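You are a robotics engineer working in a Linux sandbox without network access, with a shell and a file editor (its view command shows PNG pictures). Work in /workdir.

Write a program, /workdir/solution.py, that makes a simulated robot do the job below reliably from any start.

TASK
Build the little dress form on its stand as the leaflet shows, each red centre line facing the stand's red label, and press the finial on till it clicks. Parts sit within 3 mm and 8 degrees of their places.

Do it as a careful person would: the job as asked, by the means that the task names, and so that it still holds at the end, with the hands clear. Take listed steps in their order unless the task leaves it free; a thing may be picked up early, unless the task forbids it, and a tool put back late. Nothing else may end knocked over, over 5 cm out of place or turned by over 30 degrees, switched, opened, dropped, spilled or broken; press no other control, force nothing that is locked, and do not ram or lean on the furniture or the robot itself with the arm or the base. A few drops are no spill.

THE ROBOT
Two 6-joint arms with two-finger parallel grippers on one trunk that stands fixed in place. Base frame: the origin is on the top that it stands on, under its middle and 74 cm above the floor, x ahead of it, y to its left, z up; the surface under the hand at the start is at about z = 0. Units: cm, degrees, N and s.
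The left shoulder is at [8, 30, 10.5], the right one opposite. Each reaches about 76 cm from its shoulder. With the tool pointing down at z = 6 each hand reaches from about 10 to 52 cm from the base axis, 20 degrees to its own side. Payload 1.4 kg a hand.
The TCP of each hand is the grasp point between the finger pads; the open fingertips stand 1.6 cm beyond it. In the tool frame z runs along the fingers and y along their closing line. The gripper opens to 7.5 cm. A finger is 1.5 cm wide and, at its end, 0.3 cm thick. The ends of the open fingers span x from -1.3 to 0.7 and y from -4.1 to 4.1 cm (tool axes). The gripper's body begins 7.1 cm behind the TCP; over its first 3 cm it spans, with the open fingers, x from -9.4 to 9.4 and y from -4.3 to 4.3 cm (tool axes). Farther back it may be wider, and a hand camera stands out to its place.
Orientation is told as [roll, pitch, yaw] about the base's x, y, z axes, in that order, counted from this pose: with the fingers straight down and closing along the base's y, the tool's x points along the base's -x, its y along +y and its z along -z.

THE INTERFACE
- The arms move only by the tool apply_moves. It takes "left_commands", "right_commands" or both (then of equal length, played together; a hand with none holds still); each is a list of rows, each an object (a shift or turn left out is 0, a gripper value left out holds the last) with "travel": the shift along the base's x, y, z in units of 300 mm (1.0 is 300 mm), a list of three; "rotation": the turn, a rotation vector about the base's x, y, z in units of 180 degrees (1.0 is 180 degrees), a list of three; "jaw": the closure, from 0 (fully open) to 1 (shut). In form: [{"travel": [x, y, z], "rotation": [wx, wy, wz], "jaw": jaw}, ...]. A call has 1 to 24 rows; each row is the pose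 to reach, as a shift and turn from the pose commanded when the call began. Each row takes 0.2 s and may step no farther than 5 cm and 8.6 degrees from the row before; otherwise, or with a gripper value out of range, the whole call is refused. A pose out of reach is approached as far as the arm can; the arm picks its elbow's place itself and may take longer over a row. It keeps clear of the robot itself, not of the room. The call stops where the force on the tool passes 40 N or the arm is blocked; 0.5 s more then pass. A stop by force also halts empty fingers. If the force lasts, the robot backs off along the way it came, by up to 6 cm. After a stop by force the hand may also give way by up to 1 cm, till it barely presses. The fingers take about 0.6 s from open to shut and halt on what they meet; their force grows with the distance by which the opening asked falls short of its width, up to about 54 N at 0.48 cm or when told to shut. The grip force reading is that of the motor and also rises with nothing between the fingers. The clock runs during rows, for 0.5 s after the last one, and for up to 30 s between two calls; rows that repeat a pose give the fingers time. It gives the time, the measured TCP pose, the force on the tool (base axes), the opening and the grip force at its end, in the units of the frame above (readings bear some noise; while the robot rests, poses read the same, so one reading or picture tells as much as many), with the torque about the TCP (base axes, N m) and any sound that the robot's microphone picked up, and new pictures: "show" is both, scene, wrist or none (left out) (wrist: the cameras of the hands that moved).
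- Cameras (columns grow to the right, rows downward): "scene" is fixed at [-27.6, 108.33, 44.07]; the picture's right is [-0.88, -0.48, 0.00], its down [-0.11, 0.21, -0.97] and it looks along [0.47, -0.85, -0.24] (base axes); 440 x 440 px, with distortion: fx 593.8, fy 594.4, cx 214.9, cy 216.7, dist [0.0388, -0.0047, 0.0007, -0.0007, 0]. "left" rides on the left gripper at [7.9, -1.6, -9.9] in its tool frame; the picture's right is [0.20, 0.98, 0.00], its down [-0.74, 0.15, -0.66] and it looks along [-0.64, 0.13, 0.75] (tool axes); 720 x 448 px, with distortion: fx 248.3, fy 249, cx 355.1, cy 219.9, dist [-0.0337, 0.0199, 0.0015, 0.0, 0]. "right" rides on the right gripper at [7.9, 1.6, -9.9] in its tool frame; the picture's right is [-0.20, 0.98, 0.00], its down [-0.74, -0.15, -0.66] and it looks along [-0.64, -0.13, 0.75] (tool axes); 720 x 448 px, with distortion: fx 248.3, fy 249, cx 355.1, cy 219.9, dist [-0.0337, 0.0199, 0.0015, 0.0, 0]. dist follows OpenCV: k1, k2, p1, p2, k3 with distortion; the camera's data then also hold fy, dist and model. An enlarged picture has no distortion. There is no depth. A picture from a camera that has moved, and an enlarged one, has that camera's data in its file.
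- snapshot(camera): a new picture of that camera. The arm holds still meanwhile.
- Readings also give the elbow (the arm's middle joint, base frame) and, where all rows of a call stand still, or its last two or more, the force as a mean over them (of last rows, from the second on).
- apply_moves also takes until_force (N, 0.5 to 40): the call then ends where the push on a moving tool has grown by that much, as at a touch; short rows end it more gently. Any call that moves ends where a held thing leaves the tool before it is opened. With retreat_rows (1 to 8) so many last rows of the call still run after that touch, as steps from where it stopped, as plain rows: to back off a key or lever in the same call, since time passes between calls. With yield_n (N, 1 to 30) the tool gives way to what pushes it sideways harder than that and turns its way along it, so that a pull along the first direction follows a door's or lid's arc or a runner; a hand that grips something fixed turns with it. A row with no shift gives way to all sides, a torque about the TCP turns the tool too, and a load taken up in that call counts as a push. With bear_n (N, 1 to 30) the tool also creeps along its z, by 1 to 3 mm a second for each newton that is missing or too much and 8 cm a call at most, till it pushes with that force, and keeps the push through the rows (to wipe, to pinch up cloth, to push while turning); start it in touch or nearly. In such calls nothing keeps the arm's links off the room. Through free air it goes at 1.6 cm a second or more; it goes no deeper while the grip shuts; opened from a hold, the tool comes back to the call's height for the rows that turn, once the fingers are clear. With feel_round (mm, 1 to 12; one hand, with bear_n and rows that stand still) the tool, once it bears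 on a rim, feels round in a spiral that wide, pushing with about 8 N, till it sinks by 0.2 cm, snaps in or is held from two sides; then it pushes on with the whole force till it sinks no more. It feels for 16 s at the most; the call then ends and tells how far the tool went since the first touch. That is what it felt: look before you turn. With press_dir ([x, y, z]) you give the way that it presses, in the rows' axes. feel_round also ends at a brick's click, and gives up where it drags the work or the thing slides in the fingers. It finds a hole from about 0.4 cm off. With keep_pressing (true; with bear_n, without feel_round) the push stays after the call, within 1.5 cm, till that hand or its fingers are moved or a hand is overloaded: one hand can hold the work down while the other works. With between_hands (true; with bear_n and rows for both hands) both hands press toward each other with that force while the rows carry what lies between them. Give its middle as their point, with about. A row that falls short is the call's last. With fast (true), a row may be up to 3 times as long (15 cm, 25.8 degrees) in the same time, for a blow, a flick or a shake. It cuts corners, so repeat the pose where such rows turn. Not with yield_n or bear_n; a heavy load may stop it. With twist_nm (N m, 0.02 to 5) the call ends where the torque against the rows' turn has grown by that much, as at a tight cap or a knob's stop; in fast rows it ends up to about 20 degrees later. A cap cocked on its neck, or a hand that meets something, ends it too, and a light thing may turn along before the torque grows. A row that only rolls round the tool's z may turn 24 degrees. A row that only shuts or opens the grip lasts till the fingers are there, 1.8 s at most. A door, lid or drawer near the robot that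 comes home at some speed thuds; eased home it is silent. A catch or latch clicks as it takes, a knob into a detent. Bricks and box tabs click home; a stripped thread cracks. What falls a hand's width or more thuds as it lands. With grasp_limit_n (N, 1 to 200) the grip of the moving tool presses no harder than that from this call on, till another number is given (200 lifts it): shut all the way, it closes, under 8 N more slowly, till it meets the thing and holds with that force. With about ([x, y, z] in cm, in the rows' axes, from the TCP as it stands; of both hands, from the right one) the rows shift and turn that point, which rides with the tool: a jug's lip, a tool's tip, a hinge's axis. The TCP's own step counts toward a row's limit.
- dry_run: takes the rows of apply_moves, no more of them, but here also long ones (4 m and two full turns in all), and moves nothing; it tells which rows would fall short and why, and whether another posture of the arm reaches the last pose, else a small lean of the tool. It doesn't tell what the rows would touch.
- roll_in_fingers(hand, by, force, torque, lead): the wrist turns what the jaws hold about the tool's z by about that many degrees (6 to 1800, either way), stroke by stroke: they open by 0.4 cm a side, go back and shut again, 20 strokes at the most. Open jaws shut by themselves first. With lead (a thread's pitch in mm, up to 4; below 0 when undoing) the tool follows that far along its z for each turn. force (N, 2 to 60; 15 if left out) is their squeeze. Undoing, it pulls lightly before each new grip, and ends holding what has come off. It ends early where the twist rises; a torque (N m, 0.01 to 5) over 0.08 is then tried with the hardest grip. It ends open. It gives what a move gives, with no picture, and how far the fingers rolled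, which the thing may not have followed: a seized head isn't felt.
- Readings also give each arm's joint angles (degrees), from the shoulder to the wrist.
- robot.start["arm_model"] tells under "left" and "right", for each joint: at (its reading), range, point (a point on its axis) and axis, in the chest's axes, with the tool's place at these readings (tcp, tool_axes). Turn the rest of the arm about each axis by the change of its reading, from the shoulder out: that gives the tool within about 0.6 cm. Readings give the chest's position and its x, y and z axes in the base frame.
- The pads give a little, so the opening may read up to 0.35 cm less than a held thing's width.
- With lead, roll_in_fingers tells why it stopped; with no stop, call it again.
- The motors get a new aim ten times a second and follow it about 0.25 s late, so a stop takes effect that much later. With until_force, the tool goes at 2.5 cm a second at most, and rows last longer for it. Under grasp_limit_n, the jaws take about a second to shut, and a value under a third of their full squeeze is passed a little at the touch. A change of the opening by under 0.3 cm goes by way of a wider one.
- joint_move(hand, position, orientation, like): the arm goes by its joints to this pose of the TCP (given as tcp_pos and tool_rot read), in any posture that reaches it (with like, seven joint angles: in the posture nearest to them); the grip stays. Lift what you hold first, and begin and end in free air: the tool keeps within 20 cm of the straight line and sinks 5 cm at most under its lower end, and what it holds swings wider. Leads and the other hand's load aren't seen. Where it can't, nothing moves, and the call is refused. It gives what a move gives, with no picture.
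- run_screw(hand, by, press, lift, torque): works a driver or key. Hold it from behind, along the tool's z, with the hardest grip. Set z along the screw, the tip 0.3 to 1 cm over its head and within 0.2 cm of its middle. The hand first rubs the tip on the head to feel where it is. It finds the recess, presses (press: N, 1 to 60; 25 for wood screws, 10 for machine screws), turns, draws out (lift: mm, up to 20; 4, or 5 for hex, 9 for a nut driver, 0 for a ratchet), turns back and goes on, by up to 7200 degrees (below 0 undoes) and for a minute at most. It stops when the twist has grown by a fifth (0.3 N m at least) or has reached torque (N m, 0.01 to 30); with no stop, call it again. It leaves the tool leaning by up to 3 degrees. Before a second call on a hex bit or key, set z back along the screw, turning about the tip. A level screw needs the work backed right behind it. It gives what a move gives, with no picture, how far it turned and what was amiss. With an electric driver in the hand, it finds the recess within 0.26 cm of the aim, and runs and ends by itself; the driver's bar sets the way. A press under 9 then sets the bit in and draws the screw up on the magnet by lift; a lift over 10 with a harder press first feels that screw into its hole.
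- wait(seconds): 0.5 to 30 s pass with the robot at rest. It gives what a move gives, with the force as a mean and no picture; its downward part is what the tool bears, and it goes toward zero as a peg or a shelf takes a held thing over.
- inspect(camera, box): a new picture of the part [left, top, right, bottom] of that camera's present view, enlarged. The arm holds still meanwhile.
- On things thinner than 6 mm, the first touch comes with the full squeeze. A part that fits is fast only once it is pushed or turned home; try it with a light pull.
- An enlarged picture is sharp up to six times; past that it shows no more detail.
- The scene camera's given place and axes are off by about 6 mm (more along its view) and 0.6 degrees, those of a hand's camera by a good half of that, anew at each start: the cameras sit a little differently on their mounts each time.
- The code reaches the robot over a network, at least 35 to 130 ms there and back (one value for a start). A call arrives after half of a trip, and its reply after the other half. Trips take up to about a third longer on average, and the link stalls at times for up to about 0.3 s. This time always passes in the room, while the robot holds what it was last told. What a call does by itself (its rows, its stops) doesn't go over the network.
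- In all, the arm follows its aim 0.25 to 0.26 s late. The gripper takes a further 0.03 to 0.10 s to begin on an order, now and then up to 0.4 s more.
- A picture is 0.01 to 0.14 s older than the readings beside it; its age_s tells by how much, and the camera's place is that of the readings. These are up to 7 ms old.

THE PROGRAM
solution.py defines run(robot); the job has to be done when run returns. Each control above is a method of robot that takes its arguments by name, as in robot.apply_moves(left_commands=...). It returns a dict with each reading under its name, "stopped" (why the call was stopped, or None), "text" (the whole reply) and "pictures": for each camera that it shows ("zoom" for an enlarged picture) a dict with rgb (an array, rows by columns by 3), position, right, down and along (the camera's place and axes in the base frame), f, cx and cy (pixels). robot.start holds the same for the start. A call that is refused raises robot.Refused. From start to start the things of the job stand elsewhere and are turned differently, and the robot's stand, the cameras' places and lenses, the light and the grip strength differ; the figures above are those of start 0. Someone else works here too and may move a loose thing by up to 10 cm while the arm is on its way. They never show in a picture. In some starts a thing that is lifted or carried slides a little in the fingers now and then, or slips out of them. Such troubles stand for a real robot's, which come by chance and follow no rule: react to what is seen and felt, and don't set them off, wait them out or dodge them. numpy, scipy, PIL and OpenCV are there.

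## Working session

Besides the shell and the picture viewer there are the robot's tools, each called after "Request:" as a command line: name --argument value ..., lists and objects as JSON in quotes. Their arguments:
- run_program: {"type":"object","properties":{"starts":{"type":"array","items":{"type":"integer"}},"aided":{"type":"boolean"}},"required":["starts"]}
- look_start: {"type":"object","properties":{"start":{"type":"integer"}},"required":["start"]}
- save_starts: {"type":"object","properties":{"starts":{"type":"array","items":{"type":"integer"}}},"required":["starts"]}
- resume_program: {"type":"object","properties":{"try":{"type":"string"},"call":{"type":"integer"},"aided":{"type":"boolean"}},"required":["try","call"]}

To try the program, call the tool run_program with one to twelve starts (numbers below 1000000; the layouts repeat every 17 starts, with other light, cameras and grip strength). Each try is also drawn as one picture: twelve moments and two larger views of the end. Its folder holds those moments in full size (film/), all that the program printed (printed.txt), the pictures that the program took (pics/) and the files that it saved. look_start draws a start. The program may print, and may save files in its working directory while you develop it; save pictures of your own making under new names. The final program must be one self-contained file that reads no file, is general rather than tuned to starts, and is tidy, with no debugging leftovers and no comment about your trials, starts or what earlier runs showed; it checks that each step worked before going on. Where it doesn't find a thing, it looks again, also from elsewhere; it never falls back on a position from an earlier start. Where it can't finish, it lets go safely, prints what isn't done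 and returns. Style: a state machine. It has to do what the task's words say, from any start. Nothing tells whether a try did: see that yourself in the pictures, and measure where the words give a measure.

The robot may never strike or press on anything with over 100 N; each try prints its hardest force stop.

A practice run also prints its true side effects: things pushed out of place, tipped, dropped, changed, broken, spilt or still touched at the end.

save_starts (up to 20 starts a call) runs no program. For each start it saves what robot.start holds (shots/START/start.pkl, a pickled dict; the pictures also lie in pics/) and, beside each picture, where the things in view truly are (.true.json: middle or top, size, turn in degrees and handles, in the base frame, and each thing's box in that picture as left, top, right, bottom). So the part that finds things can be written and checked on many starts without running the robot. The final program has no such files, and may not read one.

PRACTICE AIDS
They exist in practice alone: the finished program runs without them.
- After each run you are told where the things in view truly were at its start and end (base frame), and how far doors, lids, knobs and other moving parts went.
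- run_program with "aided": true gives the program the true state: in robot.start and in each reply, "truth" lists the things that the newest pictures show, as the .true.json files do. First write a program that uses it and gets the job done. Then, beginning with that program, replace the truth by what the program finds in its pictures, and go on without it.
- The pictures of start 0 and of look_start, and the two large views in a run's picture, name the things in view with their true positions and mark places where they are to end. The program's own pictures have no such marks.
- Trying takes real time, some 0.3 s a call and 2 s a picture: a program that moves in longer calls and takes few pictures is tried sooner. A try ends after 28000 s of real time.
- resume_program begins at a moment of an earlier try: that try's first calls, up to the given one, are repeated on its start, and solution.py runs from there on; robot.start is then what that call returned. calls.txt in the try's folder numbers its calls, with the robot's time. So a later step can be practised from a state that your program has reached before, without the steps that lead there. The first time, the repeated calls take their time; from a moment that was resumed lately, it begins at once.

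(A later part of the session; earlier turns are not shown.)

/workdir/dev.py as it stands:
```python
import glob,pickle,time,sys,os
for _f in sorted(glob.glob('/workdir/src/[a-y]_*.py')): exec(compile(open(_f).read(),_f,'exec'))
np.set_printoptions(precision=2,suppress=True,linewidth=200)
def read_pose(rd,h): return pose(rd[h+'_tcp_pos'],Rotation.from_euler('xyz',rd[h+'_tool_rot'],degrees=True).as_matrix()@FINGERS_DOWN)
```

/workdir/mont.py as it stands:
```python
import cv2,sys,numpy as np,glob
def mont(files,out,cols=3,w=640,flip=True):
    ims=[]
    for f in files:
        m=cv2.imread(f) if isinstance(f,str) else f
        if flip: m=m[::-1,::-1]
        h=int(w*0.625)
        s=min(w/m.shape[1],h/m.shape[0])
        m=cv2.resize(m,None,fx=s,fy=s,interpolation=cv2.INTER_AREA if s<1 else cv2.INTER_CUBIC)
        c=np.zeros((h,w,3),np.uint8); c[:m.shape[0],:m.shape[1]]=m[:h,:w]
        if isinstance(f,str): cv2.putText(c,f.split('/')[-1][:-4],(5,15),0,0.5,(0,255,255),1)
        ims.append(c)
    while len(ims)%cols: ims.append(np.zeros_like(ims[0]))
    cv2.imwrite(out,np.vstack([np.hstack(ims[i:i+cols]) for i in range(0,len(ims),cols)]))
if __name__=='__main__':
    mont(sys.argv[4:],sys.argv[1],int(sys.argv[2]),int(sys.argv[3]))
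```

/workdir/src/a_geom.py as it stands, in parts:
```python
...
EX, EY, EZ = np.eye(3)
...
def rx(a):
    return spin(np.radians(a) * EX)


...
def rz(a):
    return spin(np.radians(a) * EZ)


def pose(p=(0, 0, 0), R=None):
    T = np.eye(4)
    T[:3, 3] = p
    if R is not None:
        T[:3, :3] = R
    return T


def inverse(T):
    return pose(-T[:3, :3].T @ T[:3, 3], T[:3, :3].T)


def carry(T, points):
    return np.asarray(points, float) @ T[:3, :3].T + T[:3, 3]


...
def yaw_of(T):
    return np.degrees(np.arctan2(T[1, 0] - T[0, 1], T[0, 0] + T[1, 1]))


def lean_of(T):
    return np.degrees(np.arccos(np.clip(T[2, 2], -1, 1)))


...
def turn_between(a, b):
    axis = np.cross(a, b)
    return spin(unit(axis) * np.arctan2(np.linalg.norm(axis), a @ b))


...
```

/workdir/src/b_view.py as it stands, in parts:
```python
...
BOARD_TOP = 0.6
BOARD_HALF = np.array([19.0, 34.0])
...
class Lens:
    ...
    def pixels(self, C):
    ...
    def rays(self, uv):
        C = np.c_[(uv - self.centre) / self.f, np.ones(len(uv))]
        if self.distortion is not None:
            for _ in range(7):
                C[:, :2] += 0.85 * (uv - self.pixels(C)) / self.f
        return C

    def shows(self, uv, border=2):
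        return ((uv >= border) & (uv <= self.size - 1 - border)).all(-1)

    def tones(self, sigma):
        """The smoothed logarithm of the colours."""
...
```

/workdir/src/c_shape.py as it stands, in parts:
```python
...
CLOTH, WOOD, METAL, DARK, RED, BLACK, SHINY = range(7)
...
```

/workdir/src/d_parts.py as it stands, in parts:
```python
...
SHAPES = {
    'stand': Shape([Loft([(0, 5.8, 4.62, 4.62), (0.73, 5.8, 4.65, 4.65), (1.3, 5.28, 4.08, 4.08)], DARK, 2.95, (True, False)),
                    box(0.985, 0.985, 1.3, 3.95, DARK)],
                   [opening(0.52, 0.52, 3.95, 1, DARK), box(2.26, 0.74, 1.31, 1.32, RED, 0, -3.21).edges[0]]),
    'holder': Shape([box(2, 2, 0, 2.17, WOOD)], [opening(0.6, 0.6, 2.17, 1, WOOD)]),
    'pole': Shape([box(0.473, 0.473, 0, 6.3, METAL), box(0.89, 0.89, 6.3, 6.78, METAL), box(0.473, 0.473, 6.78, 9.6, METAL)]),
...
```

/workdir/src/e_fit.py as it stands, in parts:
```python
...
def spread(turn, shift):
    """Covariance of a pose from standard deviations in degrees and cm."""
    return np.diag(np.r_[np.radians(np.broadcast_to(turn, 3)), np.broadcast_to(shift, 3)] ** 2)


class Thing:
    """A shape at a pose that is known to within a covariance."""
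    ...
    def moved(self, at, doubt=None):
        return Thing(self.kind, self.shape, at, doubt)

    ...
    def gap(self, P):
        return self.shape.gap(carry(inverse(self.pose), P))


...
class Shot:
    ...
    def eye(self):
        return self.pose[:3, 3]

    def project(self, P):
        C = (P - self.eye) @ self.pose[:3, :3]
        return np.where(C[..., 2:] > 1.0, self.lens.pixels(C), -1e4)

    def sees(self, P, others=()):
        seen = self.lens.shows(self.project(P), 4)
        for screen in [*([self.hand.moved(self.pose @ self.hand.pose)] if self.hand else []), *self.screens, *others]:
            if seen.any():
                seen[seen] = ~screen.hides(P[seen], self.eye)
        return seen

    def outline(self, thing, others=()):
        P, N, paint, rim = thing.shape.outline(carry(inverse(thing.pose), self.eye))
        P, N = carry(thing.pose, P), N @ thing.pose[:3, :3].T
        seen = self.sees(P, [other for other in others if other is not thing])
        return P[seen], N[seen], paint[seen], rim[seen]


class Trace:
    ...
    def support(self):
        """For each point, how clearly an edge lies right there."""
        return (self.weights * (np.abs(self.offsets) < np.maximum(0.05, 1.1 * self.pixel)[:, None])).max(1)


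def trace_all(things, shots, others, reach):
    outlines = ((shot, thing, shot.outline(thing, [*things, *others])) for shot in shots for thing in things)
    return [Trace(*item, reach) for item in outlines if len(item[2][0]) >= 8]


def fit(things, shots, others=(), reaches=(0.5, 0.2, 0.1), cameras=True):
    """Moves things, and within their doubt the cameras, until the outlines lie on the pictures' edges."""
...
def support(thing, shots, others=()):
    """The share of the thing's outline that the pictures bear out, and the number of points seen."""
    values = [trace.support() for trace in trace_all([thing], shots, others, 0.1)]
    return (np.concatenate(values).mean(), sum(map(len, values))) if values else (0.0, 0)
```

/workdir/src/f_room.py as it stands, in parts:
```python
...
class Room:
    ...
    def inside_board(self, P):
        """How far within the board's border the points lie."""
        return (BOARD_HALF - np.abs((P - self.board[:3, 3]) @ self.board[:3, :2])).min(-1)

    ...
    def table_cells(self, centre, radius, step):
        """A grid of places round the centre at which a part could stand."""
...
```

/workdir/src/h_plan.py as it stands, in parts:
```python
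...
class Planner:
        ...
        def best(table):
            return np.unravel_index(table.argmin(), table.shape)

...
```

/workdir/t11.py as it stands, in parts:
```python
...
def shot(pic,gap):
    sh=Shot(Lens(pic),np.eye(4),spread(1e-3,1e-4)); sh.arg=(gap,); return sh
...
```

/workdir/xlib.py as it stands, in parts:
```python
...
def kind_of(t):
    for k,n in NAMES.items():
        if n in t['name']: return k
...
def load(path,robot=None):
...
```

Request:
run_program --starts '[18,22]' --aided true

```text
start 18: the program ran to its end; ended at 90 s after 46 calls; force stops 0; side effects: none; picture: runs/016_start18/film.png
truly, at the start (base frame, cm): square form pole middle [45.6, 31.0, 5.4], turned -90.0 degrees; skirt cage middle [19.0, 35.7, 2.1], turned -25.0 degrees; hip section middle [42.3, -16.5, 4.0], turned -103.0 degrees; waist section middle [38.1, 43.4, 2.8], turned -58.0 degrees; bust section middle [45.3, 19.0, 4.8], turned -166.0 degrees; neck section middle [32.2, 31.7, 2.5], turned 29.0 degrees; form arm middle [24.2, -20.8, 3.6], turned 100.0 degrees; form arm middle [19.3, 50.0, 4.2], turned 136.0 degrees; neck plate middle [17.2, -5.4, 1.0], turned 39.0 degrees; wooden finial middle [28.7, -12.4, 2.1], turned -167.0 degrees; blue project board middle [35.6, 18.0, 1.4], turned -90.0 degrees; small form stand middle [31.6, 18.0, 2.6], turned -90.0 degrees; dress form leaflet middle [65.6, 16.4, 13.3], turned -90.0 degrees
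truly, at the end (base frame, cm): square form pole middle [45.6, 31.0, 5.4], turned -90.0 degrees; skirt cage middle [19.0, 35.7, 2.1], turned -25.0 degrees; hip section middle [42.3, -16.5, 4.0], turned -103.0 degrees; waist section middle [38.1, 43.4, 2.8], turned -58.0 degrees; bust section middle [45.3, 19.0, 4.8], turned -166.0 degrees; neck section middle [32.2, 31.7, 2.5], turned 29.0 degrees; form arm middle [24.2, -20.8, 3.6], turned 100.0 degrees; form arm middle [19.3, 50.0, 4.2], turned 136.0 degrees; neck plate middle [17.2, -5.4, 1.0], turned 39.0 degrees; wooden finial middle [28.7, -12.4, 2.1], turned -167.0 degrees; small form stand middle [31.6, 18.0, 2.6], turned -90.0 degrees; blue project board middle [35.6, 18.0, 1.4], turned -90.0 degrees
left fingers True [-0.08  0.01  0.75]
right fingers True [0.04 0.   0.13]
board [37. 19.  0.] yaw -4.0 lean 0.0 0.907930766
right True 1.402858524
left True 1.880993912
right True 1.941950958
left True 2.023348169
board [35.14 18.95  0.  ] yaw 1.7 lean 0.0
left [ 9.73 12.39 16.49] yaw -31.7 lean 160.3 True 2.3
left [17.88 43.92 16.9 ] yaw 81.4 lean 160.2 True 2.6
left [18.17  4.21 17.09] yaw -4.9 lean 174.6 True 2.8
left [25.7  -3.83 17.05] yaw -97.5 lean 160.6 True 3.1
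left [18.27 51.91 16.85] yaw -23.7 lean 174.6 True 3.4
left [25.75 12.19 17.06] yaw -124.6 lean 175.1 True 3.6
right [10.21 -4.1  16.72] yaw 33.5 lean 160.2 True 3.9
right [33.78  4.2  17.22] yaw 59.8 lean 160.0 True 4.2
right [ 18.2  -19.82  17.07] yaw 78.0 lean 159.9 True 4.4
right [ 9.86 -4.25 16.84] yaw 22.4 lean 160.2 True 4.6
right [42.   -3.84 17.2 ] yaw 18.8 lean 159.6 True 4.9
right [10.1   4.02 16.69] yaw 142.3 lean 160.4 True 5.1
board [34.62 18.76  0.  ] yaw 2.1 lean 0.0 [0.   0.42 1.05 3.06]
[-0.92  1.05 -0.15  2.89 -0.32  0.4   0.17  0.06 -0.21 -0.36  0.    0.02 -0.68  0.33 -1.52  0.94 -0.15 -0.01  0.4  -0.05 -0.32 -0.13] -0.0011502802
[ 1.24  0.38 -0.19 -1.87  1.44  0.8   0.22 -0.12 -0.22 -0.61  0.   -0.02 -0.15 -0.01 -0.84  1.15  0.03  0.04 -0.11 -0.07 -0.09  0.23] 0.04919541
[[35.6, 18.0, 1.4]] 13 real 99 calls 46 {'wait': np.float64(1.09), 'apply_moves': np.float64(3.15), 'snapshot': np.float64(1.56)}

start 22: the program ran to its end; ended at 80 s after 46 calls; force stops 0; side effects: none; picture: runs/016_start22/film.png
truly, at the start (base frame, cm): square form pole middle [45.6, 1.0, 5.4], turned -90.0 degrees; skirt cage middle [42.3, 20.9, 2.1], turned 90.0 degrees; hip section middle [23.4, -27.8, 4.0], turned -59.0 degrees; waist section middle [20.8, 11.0, 2.8], turned -121.0 degrees; bust section middle [46.6, -7.7, 4.8], turned -139.0 degrees; neck section middle [31.2, -0.7, 2.5], turned -102.0 degrees; form arm middle [11.6, -17.2, 1.4], turned 87.0 degrees; form arm middle [27.6, 24.8, 3.6], turned 32.0 degrees; neck plate middle [23.6, -0.7, 1.0], turned -32.0 degrees; wooden finial middle [24.1, -10.1, 2.1], turned -177.0 degrees; blue project board middle [35.6, -12.0, 1.4], turned -90.0 degrees; small form stand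 middle [31.6, -12.0, 2.6], turned -90.0 degrees; dress form leaflet middle [65.8, -11.4, 13.3], turned -89.0 degrees
truly, at the end (base frame, cm): square form pole middle [45.6, 1.0, 5.4], turned -90.0 degrees; skirt cage middle [42.3, 20.9, 2.1], turned 90.0 degrees; hip section middle [23.4, -27.8, 4.0], turned -59.0 degrees; waist section middle [20.8, 11.0, 2.8], turned -121.0 degrees; bust section middle [46.6, -7.7, 4.8], turned -139.0 degrees; neck section middle [31.2, -0.7, 2.5], turned -102.0 degrees; form arm middle [11.6, -17.2, 1.4], turned 87.0 degrees; form arm middle [27.6, 24.8, 3.6], turned 32.0 degrees; neck plate middle [23.6, -0.7, 1.0], turned -32.0 degrees; wooden finial middle [24.1, -10.1, 2.1], turned -177.0 degrees; blue project board middle [35.6, -12.0, 1.4], turned -90.0 degrees; small form stand middle [31.6, -12.0, 2.6], turned -90.0 degrees; dress form leaflet middle [65.8, -11.4, 13.3], turned -89.0 degrees; blue denim shorts middle [16.7, 77.0, 0.5], its own corners (two of the hem, then the upper outer ends) [[40.5, 108.6, 1.3], [40.4, 45.4, 0.8], [-7.4, 57.2, 0.8], [-7.4, 96.5, 1.7]], the middle of its top edge [-7.5, 77.0, 0.4], 100% lying open
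left fingers True [-0.08  0.09  0.1 ]
right fingers True [-0.14  0.1   0.36]
board [ 36. -13.   0.] yaw 4.0 lean 0.0 0.92727436
right True 1.01693811
left True 1.06974288
right True 1.147539139
left False 1.193037644
board [ 35.4  -12.61   0.  ] yaw 0.6 lean 0.0
left [ 9.77 10.53 16.92] yaw -44.1 lean 162.7 True 1.5
left [25.64 -4.04 17.1 ] yaw -36.9 lean 160.3 True 1.7
left [26.27 -4.2  17.04] yaw -100.7 lean 159.8 True 1.9
left [18.23 19.72 16.84] yaw -78.1 lean 159.5 True 2.1
left [ 9.97  4.28 17.05] yaw -22.2 lean 160.6 True 2.4
left [33.75 19.88 17.13] yaw 39.3 lean 159.8 True 2.6
right [ 25.9  -43.89  17.18] yaw -72.0 lean 160.8 True 2.9
right [ 26.02 -43.9   16.93] yaw 19.8 lean 159.7 True 3.1
right [ 26.1  -35.95  16.99] yaw -50.8 lean 174.9 True 3.4
right [10.1  -3.9  17.06] yaw 17.0 lean 175.1 True 3.7
right [  9.91 -52.29  16.96] yaw -27.5 lean 175.3 True 4.0
right [41.97 -4.07 17.18] yaw 42.2 lean 159.6 True 4.2
again True
board [ 35.4  -12.63   0.  ] yaw -1.1 lean 0.0 [0.03 0.64 1.6  3.25]
[-0.77  0.35 -0.05 -1.78 -2.81 -1.76  0.21  0.02 -0.07 -0.19  0.    0.13 -0.23  0.04 -0.59 -1.21 -0.08  0.16 -0.29 -0.04  0.39  0.41] 0.048114628
[ 0.16  1.09 -0.39  1.14 -0.91  0.48  0.12 -0.13 -0.34 -0.49  0.   -0.13 -0.55  0.01 -1.48 -1.59 -0.19  0.12  0.03 -0.36 -0.06  0.  ] 0.08799211
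[[35.6, -12.0, 1.4]] 14 real 91 calls 46 {'wait': np.float64(1.12), 'apply_moves': np.float64(2.86), 'snapshot': np.float64(1.44)}
```

```bash
cd /workdir; cat runs/016*/printed.txt runs/017*/printed.txt
```

```text
left fingers True [-0.08  0.01  0.75]
right fingers True [0.04 0.   0.13]
board [37. 19.  0.] yaw -4.0 lean 0.0 0.907930766
right True 1.402858524
left True 1.880993912
right True 1.941950958
left True 2.023348169
board [35.14 18.95  0.  ] yaw 1.7 lean 0.0
left [ 9.73 12.39 16.49] yaw -31.7 lean 160.3 True 2.3
left [17.88 43.92 16.9 ] yaw 81.4 lean 160.2 True 2.6
left [18.17  4.21 17.09] yaw -4.9 lean 174.6 True 2.8
left [25.7  -3.83 17.05] yaw -97.5 lean 160.6 True 3.1
left [18.27 51.91 16.85] yaw -23.7 lean 174.6 True 3.4
left [25.75 12.19 17.06] yaw -124.6 lean 175.1 True 3.6
right [10.21 -4.1  16.72] yaw 33.5 lean 160.2 True 3.9
right [33.78  4.2  17.22] yaw 59.8 lean 160.0 True 4.2
right [ 18.2  -19.82  17.07] yaw 78.0 lean 159.9 True 4.4
right [ 9.86 -4.25 16.84] yaw 22.4 lean 160.2 True 4.6
right [42.   -3.84 17.2 ] yaw 18.8 lean 159.6 True 4.9
right [10.1   4.02 16.69] yaw 142.3 lean 160.4 True 5.1
board [34.62 18.76  0.  ] yaw 2.1 lean 0.0 [0.   0.42 1.05 3.06]
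[-0.92  1.05 -0.15  2.89 -0.32  0.4   0.17  0.06 -0.21 -0.36  0.    0.02 -0.68  0.33 -1.52  0.94 -0.15 -0.01  0.4  -0.05 -0.32 -0.13] -0.0011502802
[ 1.24  0.38 -0.19 -1.87  1.44  0.8   0.22 -0.12 -0.22 -0.61  0.   -0.02 -0.15 -0.01 -0.84  1.15  0.03  0.04 -0.11 -0.07 -0.09  0.23] 0.04919541
[[35.6, 18.0, 1.4]] 13 real 99 calls 46 {'wait': np.float64(1.09), 'apply_moves': np.float64(3.15), 'snapshot': np.float64(1.56)}
left fingers True [-0.08  0.09  0.1 ]
right fingers True [-0.14  0.1   0.36]
board [ 36. -13.   0.] yaw 4.0 lean 0.0 0.92727436
right True 1.01693811
left True 1.06974288
right True 1.147539139
left False 1.193037644
board [ 35.4  -12.61   0.  ] yaw 0.6 lean 0.0
left [ 9.77 10.53 16.92] yaw -44.1 lean 162.7 True 1.5
left [25.64 -4.04 17.1 ] yaw -36.9 lean 160.3 True 1.7
left [26.27 -4.2  17.04] yaw -100.7 lean 159.8 True 1.9
left [18.23 19.72 16.84] yaw -78.1 lean 159.5 True 2.1
left [ 9.97  4.28 17.05] yaw -22.2 lean 160.6 True 2.4
left [33.75 19.88 17.13] yaw 39.3 lean 159.8 True 2.6
right [ 25.9  -43.89  17.18] yaw -72.0 lean 160.8 True 2.9
right [ 26.02 -43.9   16.93] yaw 19.8 lean 159.7 True 3.1
right [ 26.1  -35.95  16.99] yaw -50.8 lean 174.9 True 3.4
right [10.1  -3.9  17.06] yaw 17.0 lean 175.1 True 3.7
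right [  9.91 -52.29  16.96] yaw -27.5 lean 175.3 True 4.0
right [41.97 -4.07 17.18] yaw 42.2 lean 159.6 True 4.2
again True
board [ 35.4  -12.63   0.  ] yaw -1.1 lean 0.0 [0.03 0.64 1.6  3.25]
[-0.77  0.35 -0.05 -1.78 -2.81 -1.76  0.21  0.02 -0.07 -0.19  0.    0.13 -0.23  0.04 -0.59 -1.21 -0.08  0.16 -0.29 -0.04  0.39  0.41] 0.048114628
[ 0.16  1.09 -0.39  1.14 -0.91  0.48  0.12 -0.13 -0.34 -0.49  0.   -0.13 -0.55  0.01 -1.48 -1.59 -0.19  0.12  0.03 -0.36 -0.06  0.  ] 0.08799211
[[35.6, -12.0, 1.4]] 14 real 91 calls 46 {'wait': np.float64(1.12), 'apply_moves': np.float64(2.86), 'snapshot': np.float64(1.44)}cat: 'runs/017*/printed.txt': No such file or directory
```

```bash
cd /workdir && cat > viz.py <<'E'
from dev import *
exec(open('/workdir/xlib.py').read())
from mont import mont
def draw(shot,things,others=(),zoom=1,col=None):
    im=np.ascontiguousarray(shot.lens.rgb[...,::-1])
    if zoom!=1: im=cv2.resize(im,None,fx=zoom,fy=zoom,interpolation=cv2.INTER_CUBIC)
    for tr in trace_all(things,[shot],others,0.1):
        for u,s in zip(shot.project(tr.P),tr.support()):
            u=(u+.5)*zoom-.5
            cv2.circle(im,(int(u[0]*16),int(u[1]*16)),12,col or ((0,255,0) if s>.4 else (255,0,255)),-1,cv2.LINE_AA,4)
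    return im
def survey(n):
    rig,shots,truth=load(sorted(glob.glob('/workdir/runs/*_start%d/survey.pkl'%n))[-1])
    b=[t for t in truth if 'board' in t['name']][0]; W=rig.room.board@inverse(pose(b['centre'][:2]+[0]))
    return rig,shots,truth,W
E
python3 - <<'E'
from viz import *
rig,shots,truth,W=survey(22)
mont([np.ascontiguousarray(s.lens.rgb[...,::-1]) for s in shots],'v/a.png',4,480)
E
```

```text
(no output)
```

View /workdir/v/a.png

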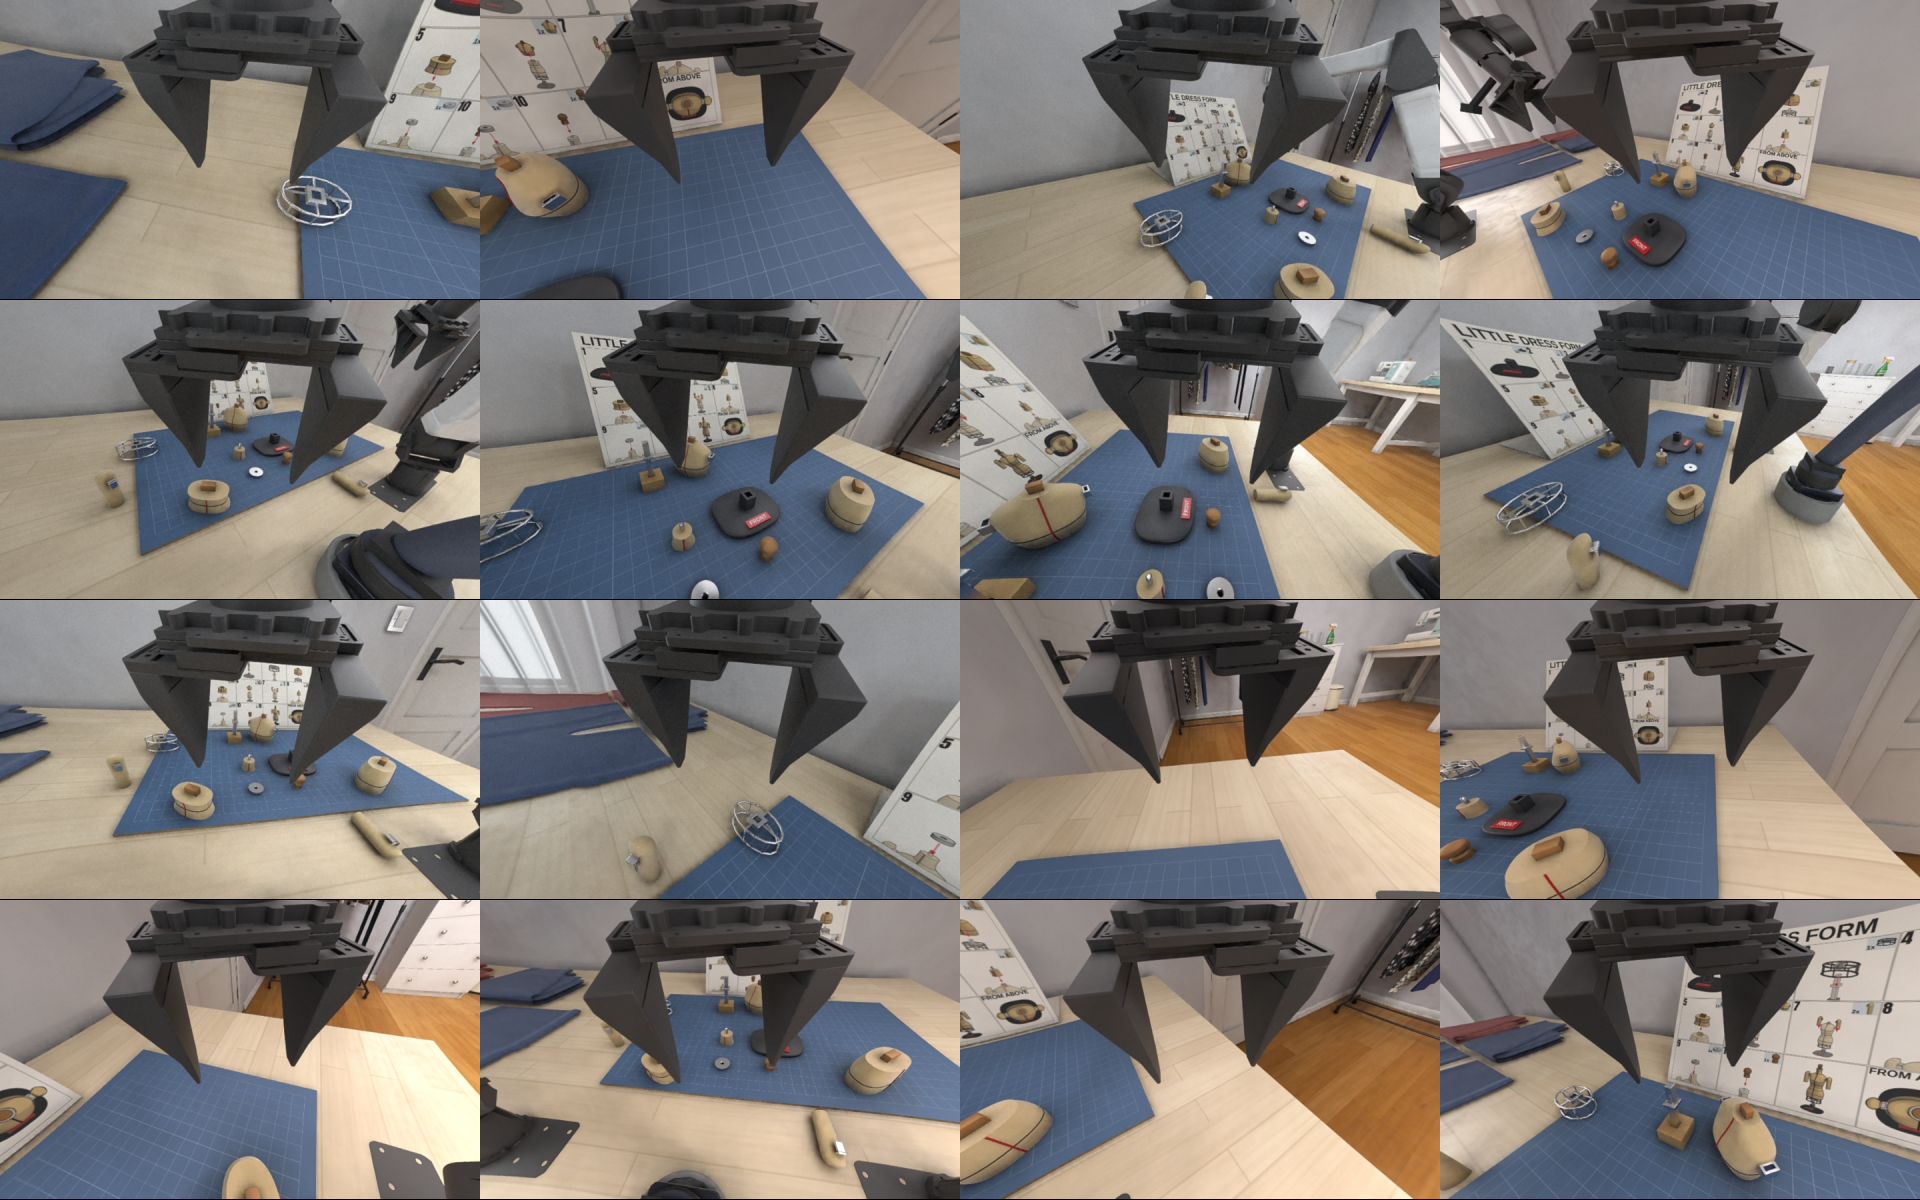

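```bash
cd /workdir && cat > src/j_find.py <<'E'

# ---------------------------------------------------------------- finding parts

def directions(count):
    z, around = np.linspace(-1, 1, count), 2.39996 * np.arange(count)
    return np.c_[np.sqrt(1 - z * z) * np.cos(around), np.sqrt(1 - z * z) * np.sin(around), z]


SIGHT_LINES = directions(200)

# The turns that a coarse search has to tell apart, for a part that stands upright.
SEARCH_TURNS = {
    'stand': range(0, 180, 15), 'holder': range(0, 90, 22), 'hip': range(0, 180, 15), 'bust': range(0, 360, 18),
    'waist': range(0, 180, 18), 'cage': range(0, 180, 15), 'arm': range(0, 360, 45), 'neck': (0, 90), 'finial': (0,),
    'plate': (0,), 'pole': (0, 30, 60),
}


@functools.cache
def sketch(kind, line):
    """Some points of a part's outline as seen along one of the sight lines, and their normals."""
    P, N, _, _ = SHAPES[kind].outline(SHAPES[kind].middle + 30 * SIGHT_LINES[line])
    return np.stack([P, N])[:, np.linspace(0, len(P) - 1, 40).astype(int)].astype('f4')


@functools.cache
def attitudes(kind):
    """The ways, other than upright, in which a part can come to rest."""
    skin, downs = SHAPES[kind].skin - SHAPES[kind].middle, directions(1500)
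    height = (skin @ downs.T).max(0)
    found = [-EZ]
    for i in np.argsort(height):
        if height[i] <= height[downs @ downs[i] > 0.97].min() + 0.01 and (found @ downs[i]).max() < 0.75:
            found.append(downs[i])
    return [turn_between(down, -EZ) if down[2] < 0.999 else rx(180) for down in found[1:]]


class EdgeMap:
    """For each pixel of a picture and each of eight directions, how far it is to an edge that runs so."""

    def __init__(self, shot):
        self.shot = shot
        r, g, b = np.moveaxis(shot.lens.tones(1.0), -1, 0)
        channels = np.dstack([(r + g + b) / 3, r - b, 1.4 * (r - g)])
        gx, gy = (cv2.Sobel(channels, cv2.CV_32F, *order) / 8 for order in ((1, 0), (0, 1)))
        even, odd = (gx * gx - gy * gy).sum(-1), 2 * (gx * gy).sum(-1)
        strength, angle = np.hypot(even, odd) ** 0.5, np.arctan2(odd, even) / 2
        y, x = np.indices(r.shape, 'f4')
        beside = [cv2.remap(strength, x + s * np.cos(angle), y + s * np.sin(angle), cv2.INTER_LINEAR) for s in (-1, 1)]
        self.blue = cv2.erode((b - r > 0.2).astype('u1'), np.ones((5, 5), 'u1')) > 0
        edge = (strength >= np.maximum(*beside)) & (strength > max(0.018, 3.5 * np.median(strength))) & ~self.blue
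        self.distance = np.array([cv2.distanceTransform((~edge | (np.cos(2 * angle - k * np.pi / 4) < 0.72)).astype('u1'), cv2.DIST_L2, 3)
                                  for k in range(8)])
        coarse = np.c_[x[::4, ::4].ravel(), y[::4, ::4].ravel()]
        free = shot.sees(carry(shot.pose, 24 * shot.lens.rays(coarse.astype(float))))
        self.free = cv2.resize(free.reshape(x[::4, ::4].shape).astype('u1'), r.shape[::-1], interpolation=cv2.INTER_NEAREST) > 0

    def look_up(self, C):
        """Rows and columns of points in the camera's frame, and whether the picture shows them."""
        uv = self.shot.lens.pixels(C)
        u, v = np.moveaxis(np.clip(uv + 0.5, 0, self.shot.lens.size - 1).astype(int), -1, 0)
        return v, u, self.free[v, u] & (C[..., 2] > 1)

    def is_bare(self, P):
        """Whether the picture shows the points, and no edge anywhere near them."""
        C = carry(inverse(self.shot.pose), P)
        v, u, shown = self.look_up(C)
        reach = 3.2 * self.shot.lens.f[0] / np.maximum(C[:, 2], 1)
        around = cv2.distanceTransform(self.free.astype('u1'), cv2.DIST_L2, 3)[v, u]
        return shown & (self.distance[:, v, u].min(0) > reach) & (around > reach)

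    def match(self, kind, poses, tolerance):
        """For each pose, how much of the outline lies on edges, and how much of it the picture shows."""
        local = (inverse(self.shot.pose) @ poses).astype('f4')
        R, middle = local[:, :3, :3], local[:, :3, :3] @ SHAPES[kind].middle + local[:, :3, 3]
        near = self.shot.lens.shows(self.shot.lens.pixels(middle), -10) & (np.linalg.norm(middle, axis=1) < 58) & (middle[:, 2] > 4)
        hits, total = np.zeros((2, len(poses)))
        if near.any():
            lines, index = np.unique((-(middle[near, None] @ R[near])[:, 0] @ SIGHT_LINES.T).argmax(1), return_inverse=True)
            turned_sketch = np.array([sketch(kind, line) for line in lines])[index] @ R[near, None].swapaxes(-1, -2)
            C, N = turned_sketch[:, 0] + local[near, None, :3, 3], turned_sketch[:, 1]
            v, u, shown = self.look_up(C)
            way = np.round(np.arctan2(N[..., 1], N[..., 0]) * 8 / np.pi).astype(int) % 8
            miss = self.distance[way, v, u] * C[..., 2] / self.shot.lens.f[0] / tolerance
            hits[near], total[near] = (np.maximum(0, 1 - miss * miss) * shown).mean(1), shown.mean(1)
        return hits, total
E
python3 - <<'E'
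from viz import *
rig,shots,truth,W=survey(22)
t=time.time(); M=[EdgeMap(s) for s in shots]; print(time.time()-t)
ims=[]
for m in M[4:12]+M[13:14]:
    im=np.ascontiguousarray(m.shot.lens.rgb[...,::-1])//2; im[~m.free]//=3; im[m.distance.min(0)==0]=(0,255,255); ims.append(im)
mont(ims,'v/a.png',3,640)
for k in SHAPES: print(k,[(-R[2]).round(2).tolist() for R in attitudes(k)])
E
```

```text
1.7045767307281494
stand [[-0.0, -0.0, 1.0]]
holder [[-0.0, -0.0, 1.0], [1.0, 0.01, 0.01], [-0.01, 1.0, -0.04], [-0.03, -1.0, -0.02], [-1.0, 0.03, 0.03]]
pole [[1.0, -0.04, -0.07], [-0.01, 1.0, -0.04], [0.05, -1.0, -0.06], [-1.0, 0.08, -0.04], [-0.0, -0.0, 1.0]]
cage [[-0.0, -0.0, 1.0], [0.07, 1.0, 0.0], [-0.03, -1.0, -0.02]]
hip [[0.0, 0.96, 0.27], [0.02, -1.0, 0.05], [0.05, -0.57, 0.82], [-0.4, -0.01, 0.92]]
waist [[0.01, -0.5, 0.87], [0.05, 0.57, 0.82], [0.02, 1.0, 0.08], [-0.03, -1.0, -0.02], [0.99, 0.06, 0.08]]
bust [[0.05, -0.9, 0.44], [-0.03, 0.99, 0.15]]
arm [[-0.37, -0.93, -0.03], [-0.35, 0.94, -0.03], [-0.99, 0.05, -0.16], [0.41, 0.91, -0.01], [0.93, 0.35, 0.02], [0.85, -0.53, 0.01]]
neck [[0.78, 0.16, 0.61], [0.23, -0.76, 0.61], [-0.68, 0.41, 0.61], [-0.66, -0.45, 0.6], [-0.19, 0.98, 0.06], [-0.4, -0.91, 0.09], [0.56, 0.83, 0.08], [0.83, -0.55, 0.13]]
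plate [[-0.0, -0.0, 1.0], [-0.25, -0.97, -0.0], [0.84, 0.55, -0.0], [0.94, -0.33, -0.0], [-0.99, 0.16, 0.0], [-0.47, 0.88, -0.0]]
finial [[0.92, -0.38, -0.08], [0.39, -0.92, -0.05], [-0.94, -0.34, -0.08], [-0.42, -0.9, -0.1], [-0.3, 0.95, -0.1], [0.92, 0.38, -0.1], [-0.91, 0.42, -0.06], [0.25, -0.6, 0.76], [0.65, 0.27, 0.71], [-0.59, 0.28, 0.76]]
```

View /workdir/v/a.png

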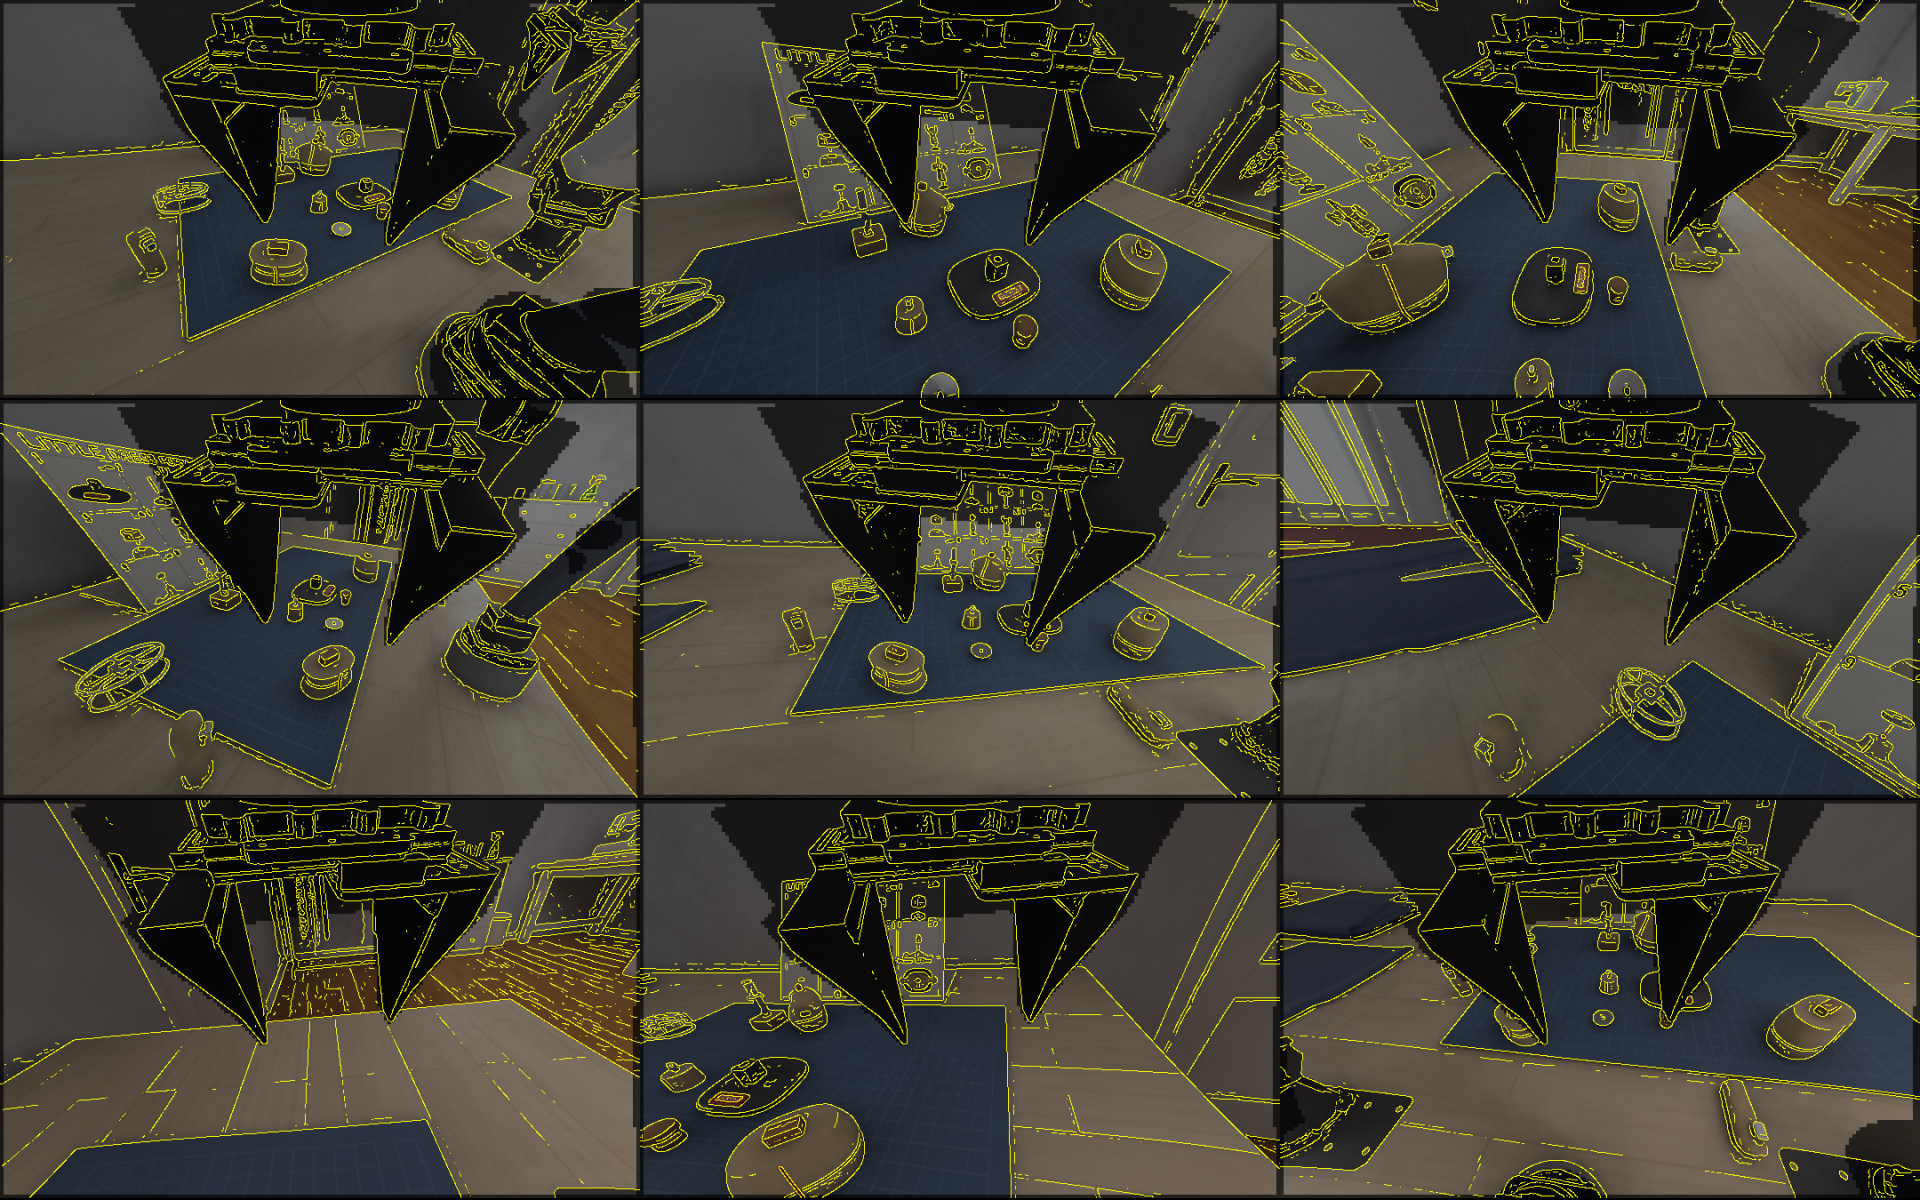

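```bash
cd /workdir && cat >> src/j_find.py <<'E'


def resting(room, kind, turn, places):
    """Poses of a part that is turned so and rests at each of the places, leaning where it is on the board's edge."""
    skin = (SHAPES[kind].skin - SHAPES[kind].middle) @ turn.T
    foot = skin[skin[:, 2] < skin[:, 2].min() + 0.3, :2]
    local = (places - room.board[:3, 3]) @ room.board[:3, :2]
    beyond = np.abs(local) - BOARD_HALF
    outward = (np.sign(local) * (beyond == beyond.max(1, keepdims=True))) @ room.board[:2, :2].T
    beyond, extent = beyond.max(1), foot @ outward.T
    lean = np.where((beyond > 0) & (beyond < -extent.min(0) - 0.1), BOARD_TOP / np.maximum(beyond + extent.max(0), 1.8), 0)
    R = Rotation.from_rotvec(np.cross(EZ, np.c_[outward, 0 * lean]) * lean[:, None]).as_matrix()
    poses = np.tile(np.eye(4), (len(places), 1, 1))
    poses[:, :3, :3] = R @ turn
    poses[:, :3, 3] = np.c_[places[:, :2], np.where(beyond > 0, lean * extent.max(0), BOARD_TOP)]
    poses[:, :3, 3] -= R @ (turn @ SHAPES[kind].middle + skin[:, 2].min() * EZ)
    return poses


def loose_doubt(room, thing, turn, shift):
    """How far off a loose part may be; it can only lean where it lies on its side or near the board's edge."""
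    foot = carry(thing.pose, thing.shape.skin[thing.shape.skin[:, 2] < 0.3])
    inside = room.inside_board(foot)
    if lean_of(thing.pose) < 3 and (inside.min() > -0.5 * np.ptp(inside) + 0.8 or inside.max() < -0.8):
        return spread([0.25, 0.25, turn], [shift, shift, 0.04])
    return spread([max(3, turn / 3)] * 2 + [turn], [shift, shift, 0.25])


def red_line(thing, shots, others):
    """How strongly the pictures speak for the red mark where the thing's pose has it: over 0 for, under 0 against."""
    values = [trace.support()[trace.paint == RED] - 0.35 for trace in trace_all([thing], shots, others, 0.1)]
    return sum(value.sum() for value in values)


class Finder:
    """Searches pictures for parts round a place on the table."""

    def __init__(self, room, centre, radius):
        self.room, self.maps = room, []
        self.cells = room.table_cells(centre, radius, 1.0)

    def add(self, shot):
        self.maps.append(EdgeMap(shot))
        self.cells = self.cells[~self.maps[-1].is_bare(self.cells + EZ)]

    def score(self, kind, poses, tolerance):
        hits, total = np.sum([edges.match(kind, poses, tolerance) for edges in self.maps], 0)
        return hits / (total + 0.8)

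    def proposals(self, kind, turns, count):
        """The poses, well apart, at which the part's outline lies best on the edges."""
        cells = self.cells
        for thing in self.room.things:
            if (thing.kind, kind) != ('holder', 'pole') and thing.pose[2, 3] < 4:
                cells = cells[thing.gap(cells + 0.6 * EZ) > 0.3]
        if not len(cells):
            return []
        scores = np.array([self.score(kind, resting(self.room, kind, turn, cells), 1.0) for turn in turns])
        steps = np.array(list(itertools.product((-0.5, 0, 0.5), (-0.5, 0, 0.5), [0])))
        found = []
        for _ in range(4 * count):
            i, j = np.unravel_index(scores.argmax(), scores.shape)
            alike = [np.trace(turn.T @ turns[i]) > 2.3 for turn in turns]
            scores[np.ix_(alike, np.linalg.norm(cells - cells[j], axis=1) < 1.9)] = 0
            poses = np.concatenate([resting(self.room, kind, rz(d) @ turns[i], cells[j] + steps) for d in (-7, 0, 7)])
            fine = self.score(kind, poses, 0.5)
            found.append((fine.max(), poses[fine.argmax()]))
        return [at for score, at in sorted(found, key=lambda item: -item[0])[:count] if score > 0.2]

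    def views(self, thing):
        """The pictures that show the thing best."""
        points = carry(thing.pose, thing.shape.skin[::10])
        worth = [edges.shot.sees(points, self.room.things).mean() / np.linalg.norm(edges.shot.eye - thing.middle) for edges in self.maps]
        return [self.maps[i].shot for i in np.argsort(worth)[::-1][:6] if worth[i] > 0.006]

    def verified(self, kind, at):
        """The part fitted from that pose on, and how far the pictures bear it out."""
        thing = Thing(kind, SHAPES[kind], at)
        shots = self.views(thing)
        for reaches in ((0.7, 0.4), (0.25, 0.15)):
            thing.doubt = loose_doubt(self.room, thing, 12, 0.6)
            fit([thing], shots, self.room.things, reaches, cameras=False)
        values = [trace.support() for trace in trace_all([thing], shots, self.room.things, 0.1)]
        return thing, sum(value.mean() for value in values) / (len(values) + 0.5)

    def find(self, kind, upright=True):
        """The best supported part of that kind which isn't known yet, with its support."""
        turns = [rz(yaw) for yaw in SEARCH_TURNS[kind]]
        if not upright:
            turns = [rz(yaw) @ turn for turn in attitudes(kind) for yaw in range(0, 360, 20)]
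        starts = self.proposals(kind, turns, 3)
        starts += [thing.pose for thing in self.room.things if (thing.kind, kind) == ('holder', 'pole')]
        return sorted((self.verified(kind, at) for at in starts), key=lambda item: -item[1])
E
cat > t22.py <<'E'
from viz import *
for n in map(int,sys.argv[1:]):
    rig,shots,truth,W=survey(n); room=rig.room; t0=time.process_time()
    F=Finder(room,room.board[:3,3],56); n0=len(F.cells)
    for s in shots: F.add(s)
    print('start',n,n0,len(F.cells),'%.1f s'%(time.process_time()-t0))
    for kind in ['stand','holder','hip','bust','waist','cage','pole','arm','arm','neck','finial','plate']:
        t0=time.process_time(); R=F.find(kind)
        if not R or R[0][1]<.45: print('   up',[round(s,2) for _,s in R]); R=F.find(kind,False)
        th,s=R[0]; T=inverse(W)@th.pose; m=carry(T,th.shape.middle)
        tt=min([t for t in truth if kind_of(t)==kind.replace('holder','pole')],key=lambda t:np.linalg.norm(t['centre']-m))
        V=F.views(th); flip=th.moved(th.pose@pose(R=rz(180)))
        print(' ',kind.ljust(7),'%.2f'%s,[(round(float(x),2),round(float(np.linalg.norm(t.middle-th.middle)),1)) for t,x in R[1:]],m-tt['centre'],'yaw %.0f/%.0f lean %.1f/%.0f'%(yaw_of(T),tt['yaw'],lean_of(T),tt['tilt']),len(V),'red %.0f %.0f'%(red_line(th,V,room.things),red_line(flip,V,room.things)),'%.1f s'%(time.process_time()-t0))
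        if s>.45: room.things.append(th)
E
python3 t22.py 18 22
```

```text
start 18 5045 2933 3.4 s
  stand   0.62 [(0.18, 22.8), (0.17, 23.2)] [0.03 0.02 0.04] yaw 90/-90 lean 0.7/0 6 red -143 52 3.5 s
  holder  0.65 [(0.65, 0.0), (0.15, 28.4)] [ 0.02  0.01 -3.68] yaw 90/-90 lean 0.8/0 6 red 0 0 1.5 s
  hip     0.51 [(0.24, 36.0), (0.15, 1.1)] [-0.31  0.08 -0.02] yaw 76/-103 lean 7.5/8 6 red -0 70 3.7 s
  bust    0.56 [(0.42, 0.8), (0.14, 20.8)] [0.01 0.06 0.01] yaw -165/-166 lean 0.6/0 6 red 43 -59 5.6 s
  waist   0.63 [(0.11, 20.8), (0.1, 20.6)] [-0.01 -0.01 -0.04] yaw 122/-58 lean 0.2/0 6 red 0 16 3.0 s
  cage    0.53 [(0.53, 0.0), (0.32, 0.9)] [-0.01  0.01  0.05] yaw 155/-25 lean 0.5/0 6 red 0 0 3.2 s
  pole    0.49 [(0.49, 0.0), (0.49, 0.0), (0.25, 0.9)] [-0.01  0.01  0.01] yaw 90/-90 lean 0.4/0 6 red 0 0 1.4 s
  arm     0.62 [(0.62, 70.9), (0.47, 0.3)] [-0.01  0.02  0.01] yaw 99/100 lean 0.3/0 6 red 0 0 2.3 s
  arm     0.62 [(0.55, 0.3), (0.48, 0.7)] [-0.03 -0.02  0.01] yaw 136/136 lean 0.3/0 6 red 0 0 2.2 s
  neck    0.71 [(0.68, 0.0), (0.08, 15.7)] [0.04 0.01 0.01] yaw 27/29 lean 0.5/0 6 red 24 2 1.1 s
  finial  0.83 [(0.03, 46.1), (0.0, 52.4)] [0.   0.03 0.08] yaw -2/-167 lean 0.2/0 6 red 0 0 0.8 s
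  plate   0.71 [(0.33, 45.8), (0.31, 45.1)] [0.05 0.01 0.  ] yaw -2/39 lean 1.9/0 6 red 0 0 0.8 s
start 22 5382 3044 3.3 s
  stand   0.54 [(0.34, 0.1), (0.16, 35.2)] [0.01 0.03 0.06] yaw 90/-90 lean 0.4/0 6 red -179 154 3.2 s
  holder  0.71 [(0.71, 0.0), (0.13, 18.8)] [ 0.02 -0.01 -3.69] yaw -0/-90 lean 0.7/0 6 red 0 0 1.4 s
  hip     0.57 [(0.55, 0.0), (0.26, 31.4)] [-0.25 -0.1  -0.03] yaw 119/-59 lean 1.9/0 6 red -34 -34 3.3 s
  bust    0.56 [(0.43, 0.8), (0.23, 1.0)] [ 0.03  0.05 -0.02] yaw -139/-139 lean 0.3/0 6 red 48 -52 4.9 s
  waist   0.65 [(0.13, 23.7), (0.13, 22.7)] [-0.03  0.02 -0.03] yaw 60/-121 lean 0.7/0 6 red -9 25 2.7 s
  cage    0.63 [(0.19, 1.7), (0.17, 1.6)] [0.01 0.03 0.02] yaw 90/90 lean 0.2/0 6 red 0 0 3.1 s
  pole    0.52 [(0.52, 0.0), (0.52, 0.0), (0.37, 0.9)] [ 0.01 -0.03 -0.08] yaw 87/-90 lean 0.2/0 6 red 0 0 1.3 s
  arm     0.53 [(0.33, 0.5), (0.28, 0.6)] [-0.01 -0.03  0.06] yaw 29/32 lean 0.6/0 6 red 0 0 1.9 s
   up [np.float64(0.37), np.float64(0.11), np.float64(0.09)]
  arm     0.50 [(0.5, 0.0), (0.36, 0.4)] [ 0.02  0.02 -0.01] yaw 165/87 lean 90.9/91 5 red 0 0 21.6 s
  neck    0.78 [(0.7, 0.0), (0.18, 27.4)] [ 0.01 -0.01  0.02] yaw 77/-102 lean 0.3/0 6 red 3 11 0.9 s
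  finial  0.83 [(0.14, 40.0), (0.08, 39.6)] [0.   0.01 0.06] yaw -6/-177 lean 0.1/0 6 red 0 0 0.6 s
  plate   0.80 [(0.53, 41.7), (0.3, 31.9)] [ 0.03  0.01 -0.01] yaw 2/-32 lean 0.5/0 6 red 0 0 0.7 s
```

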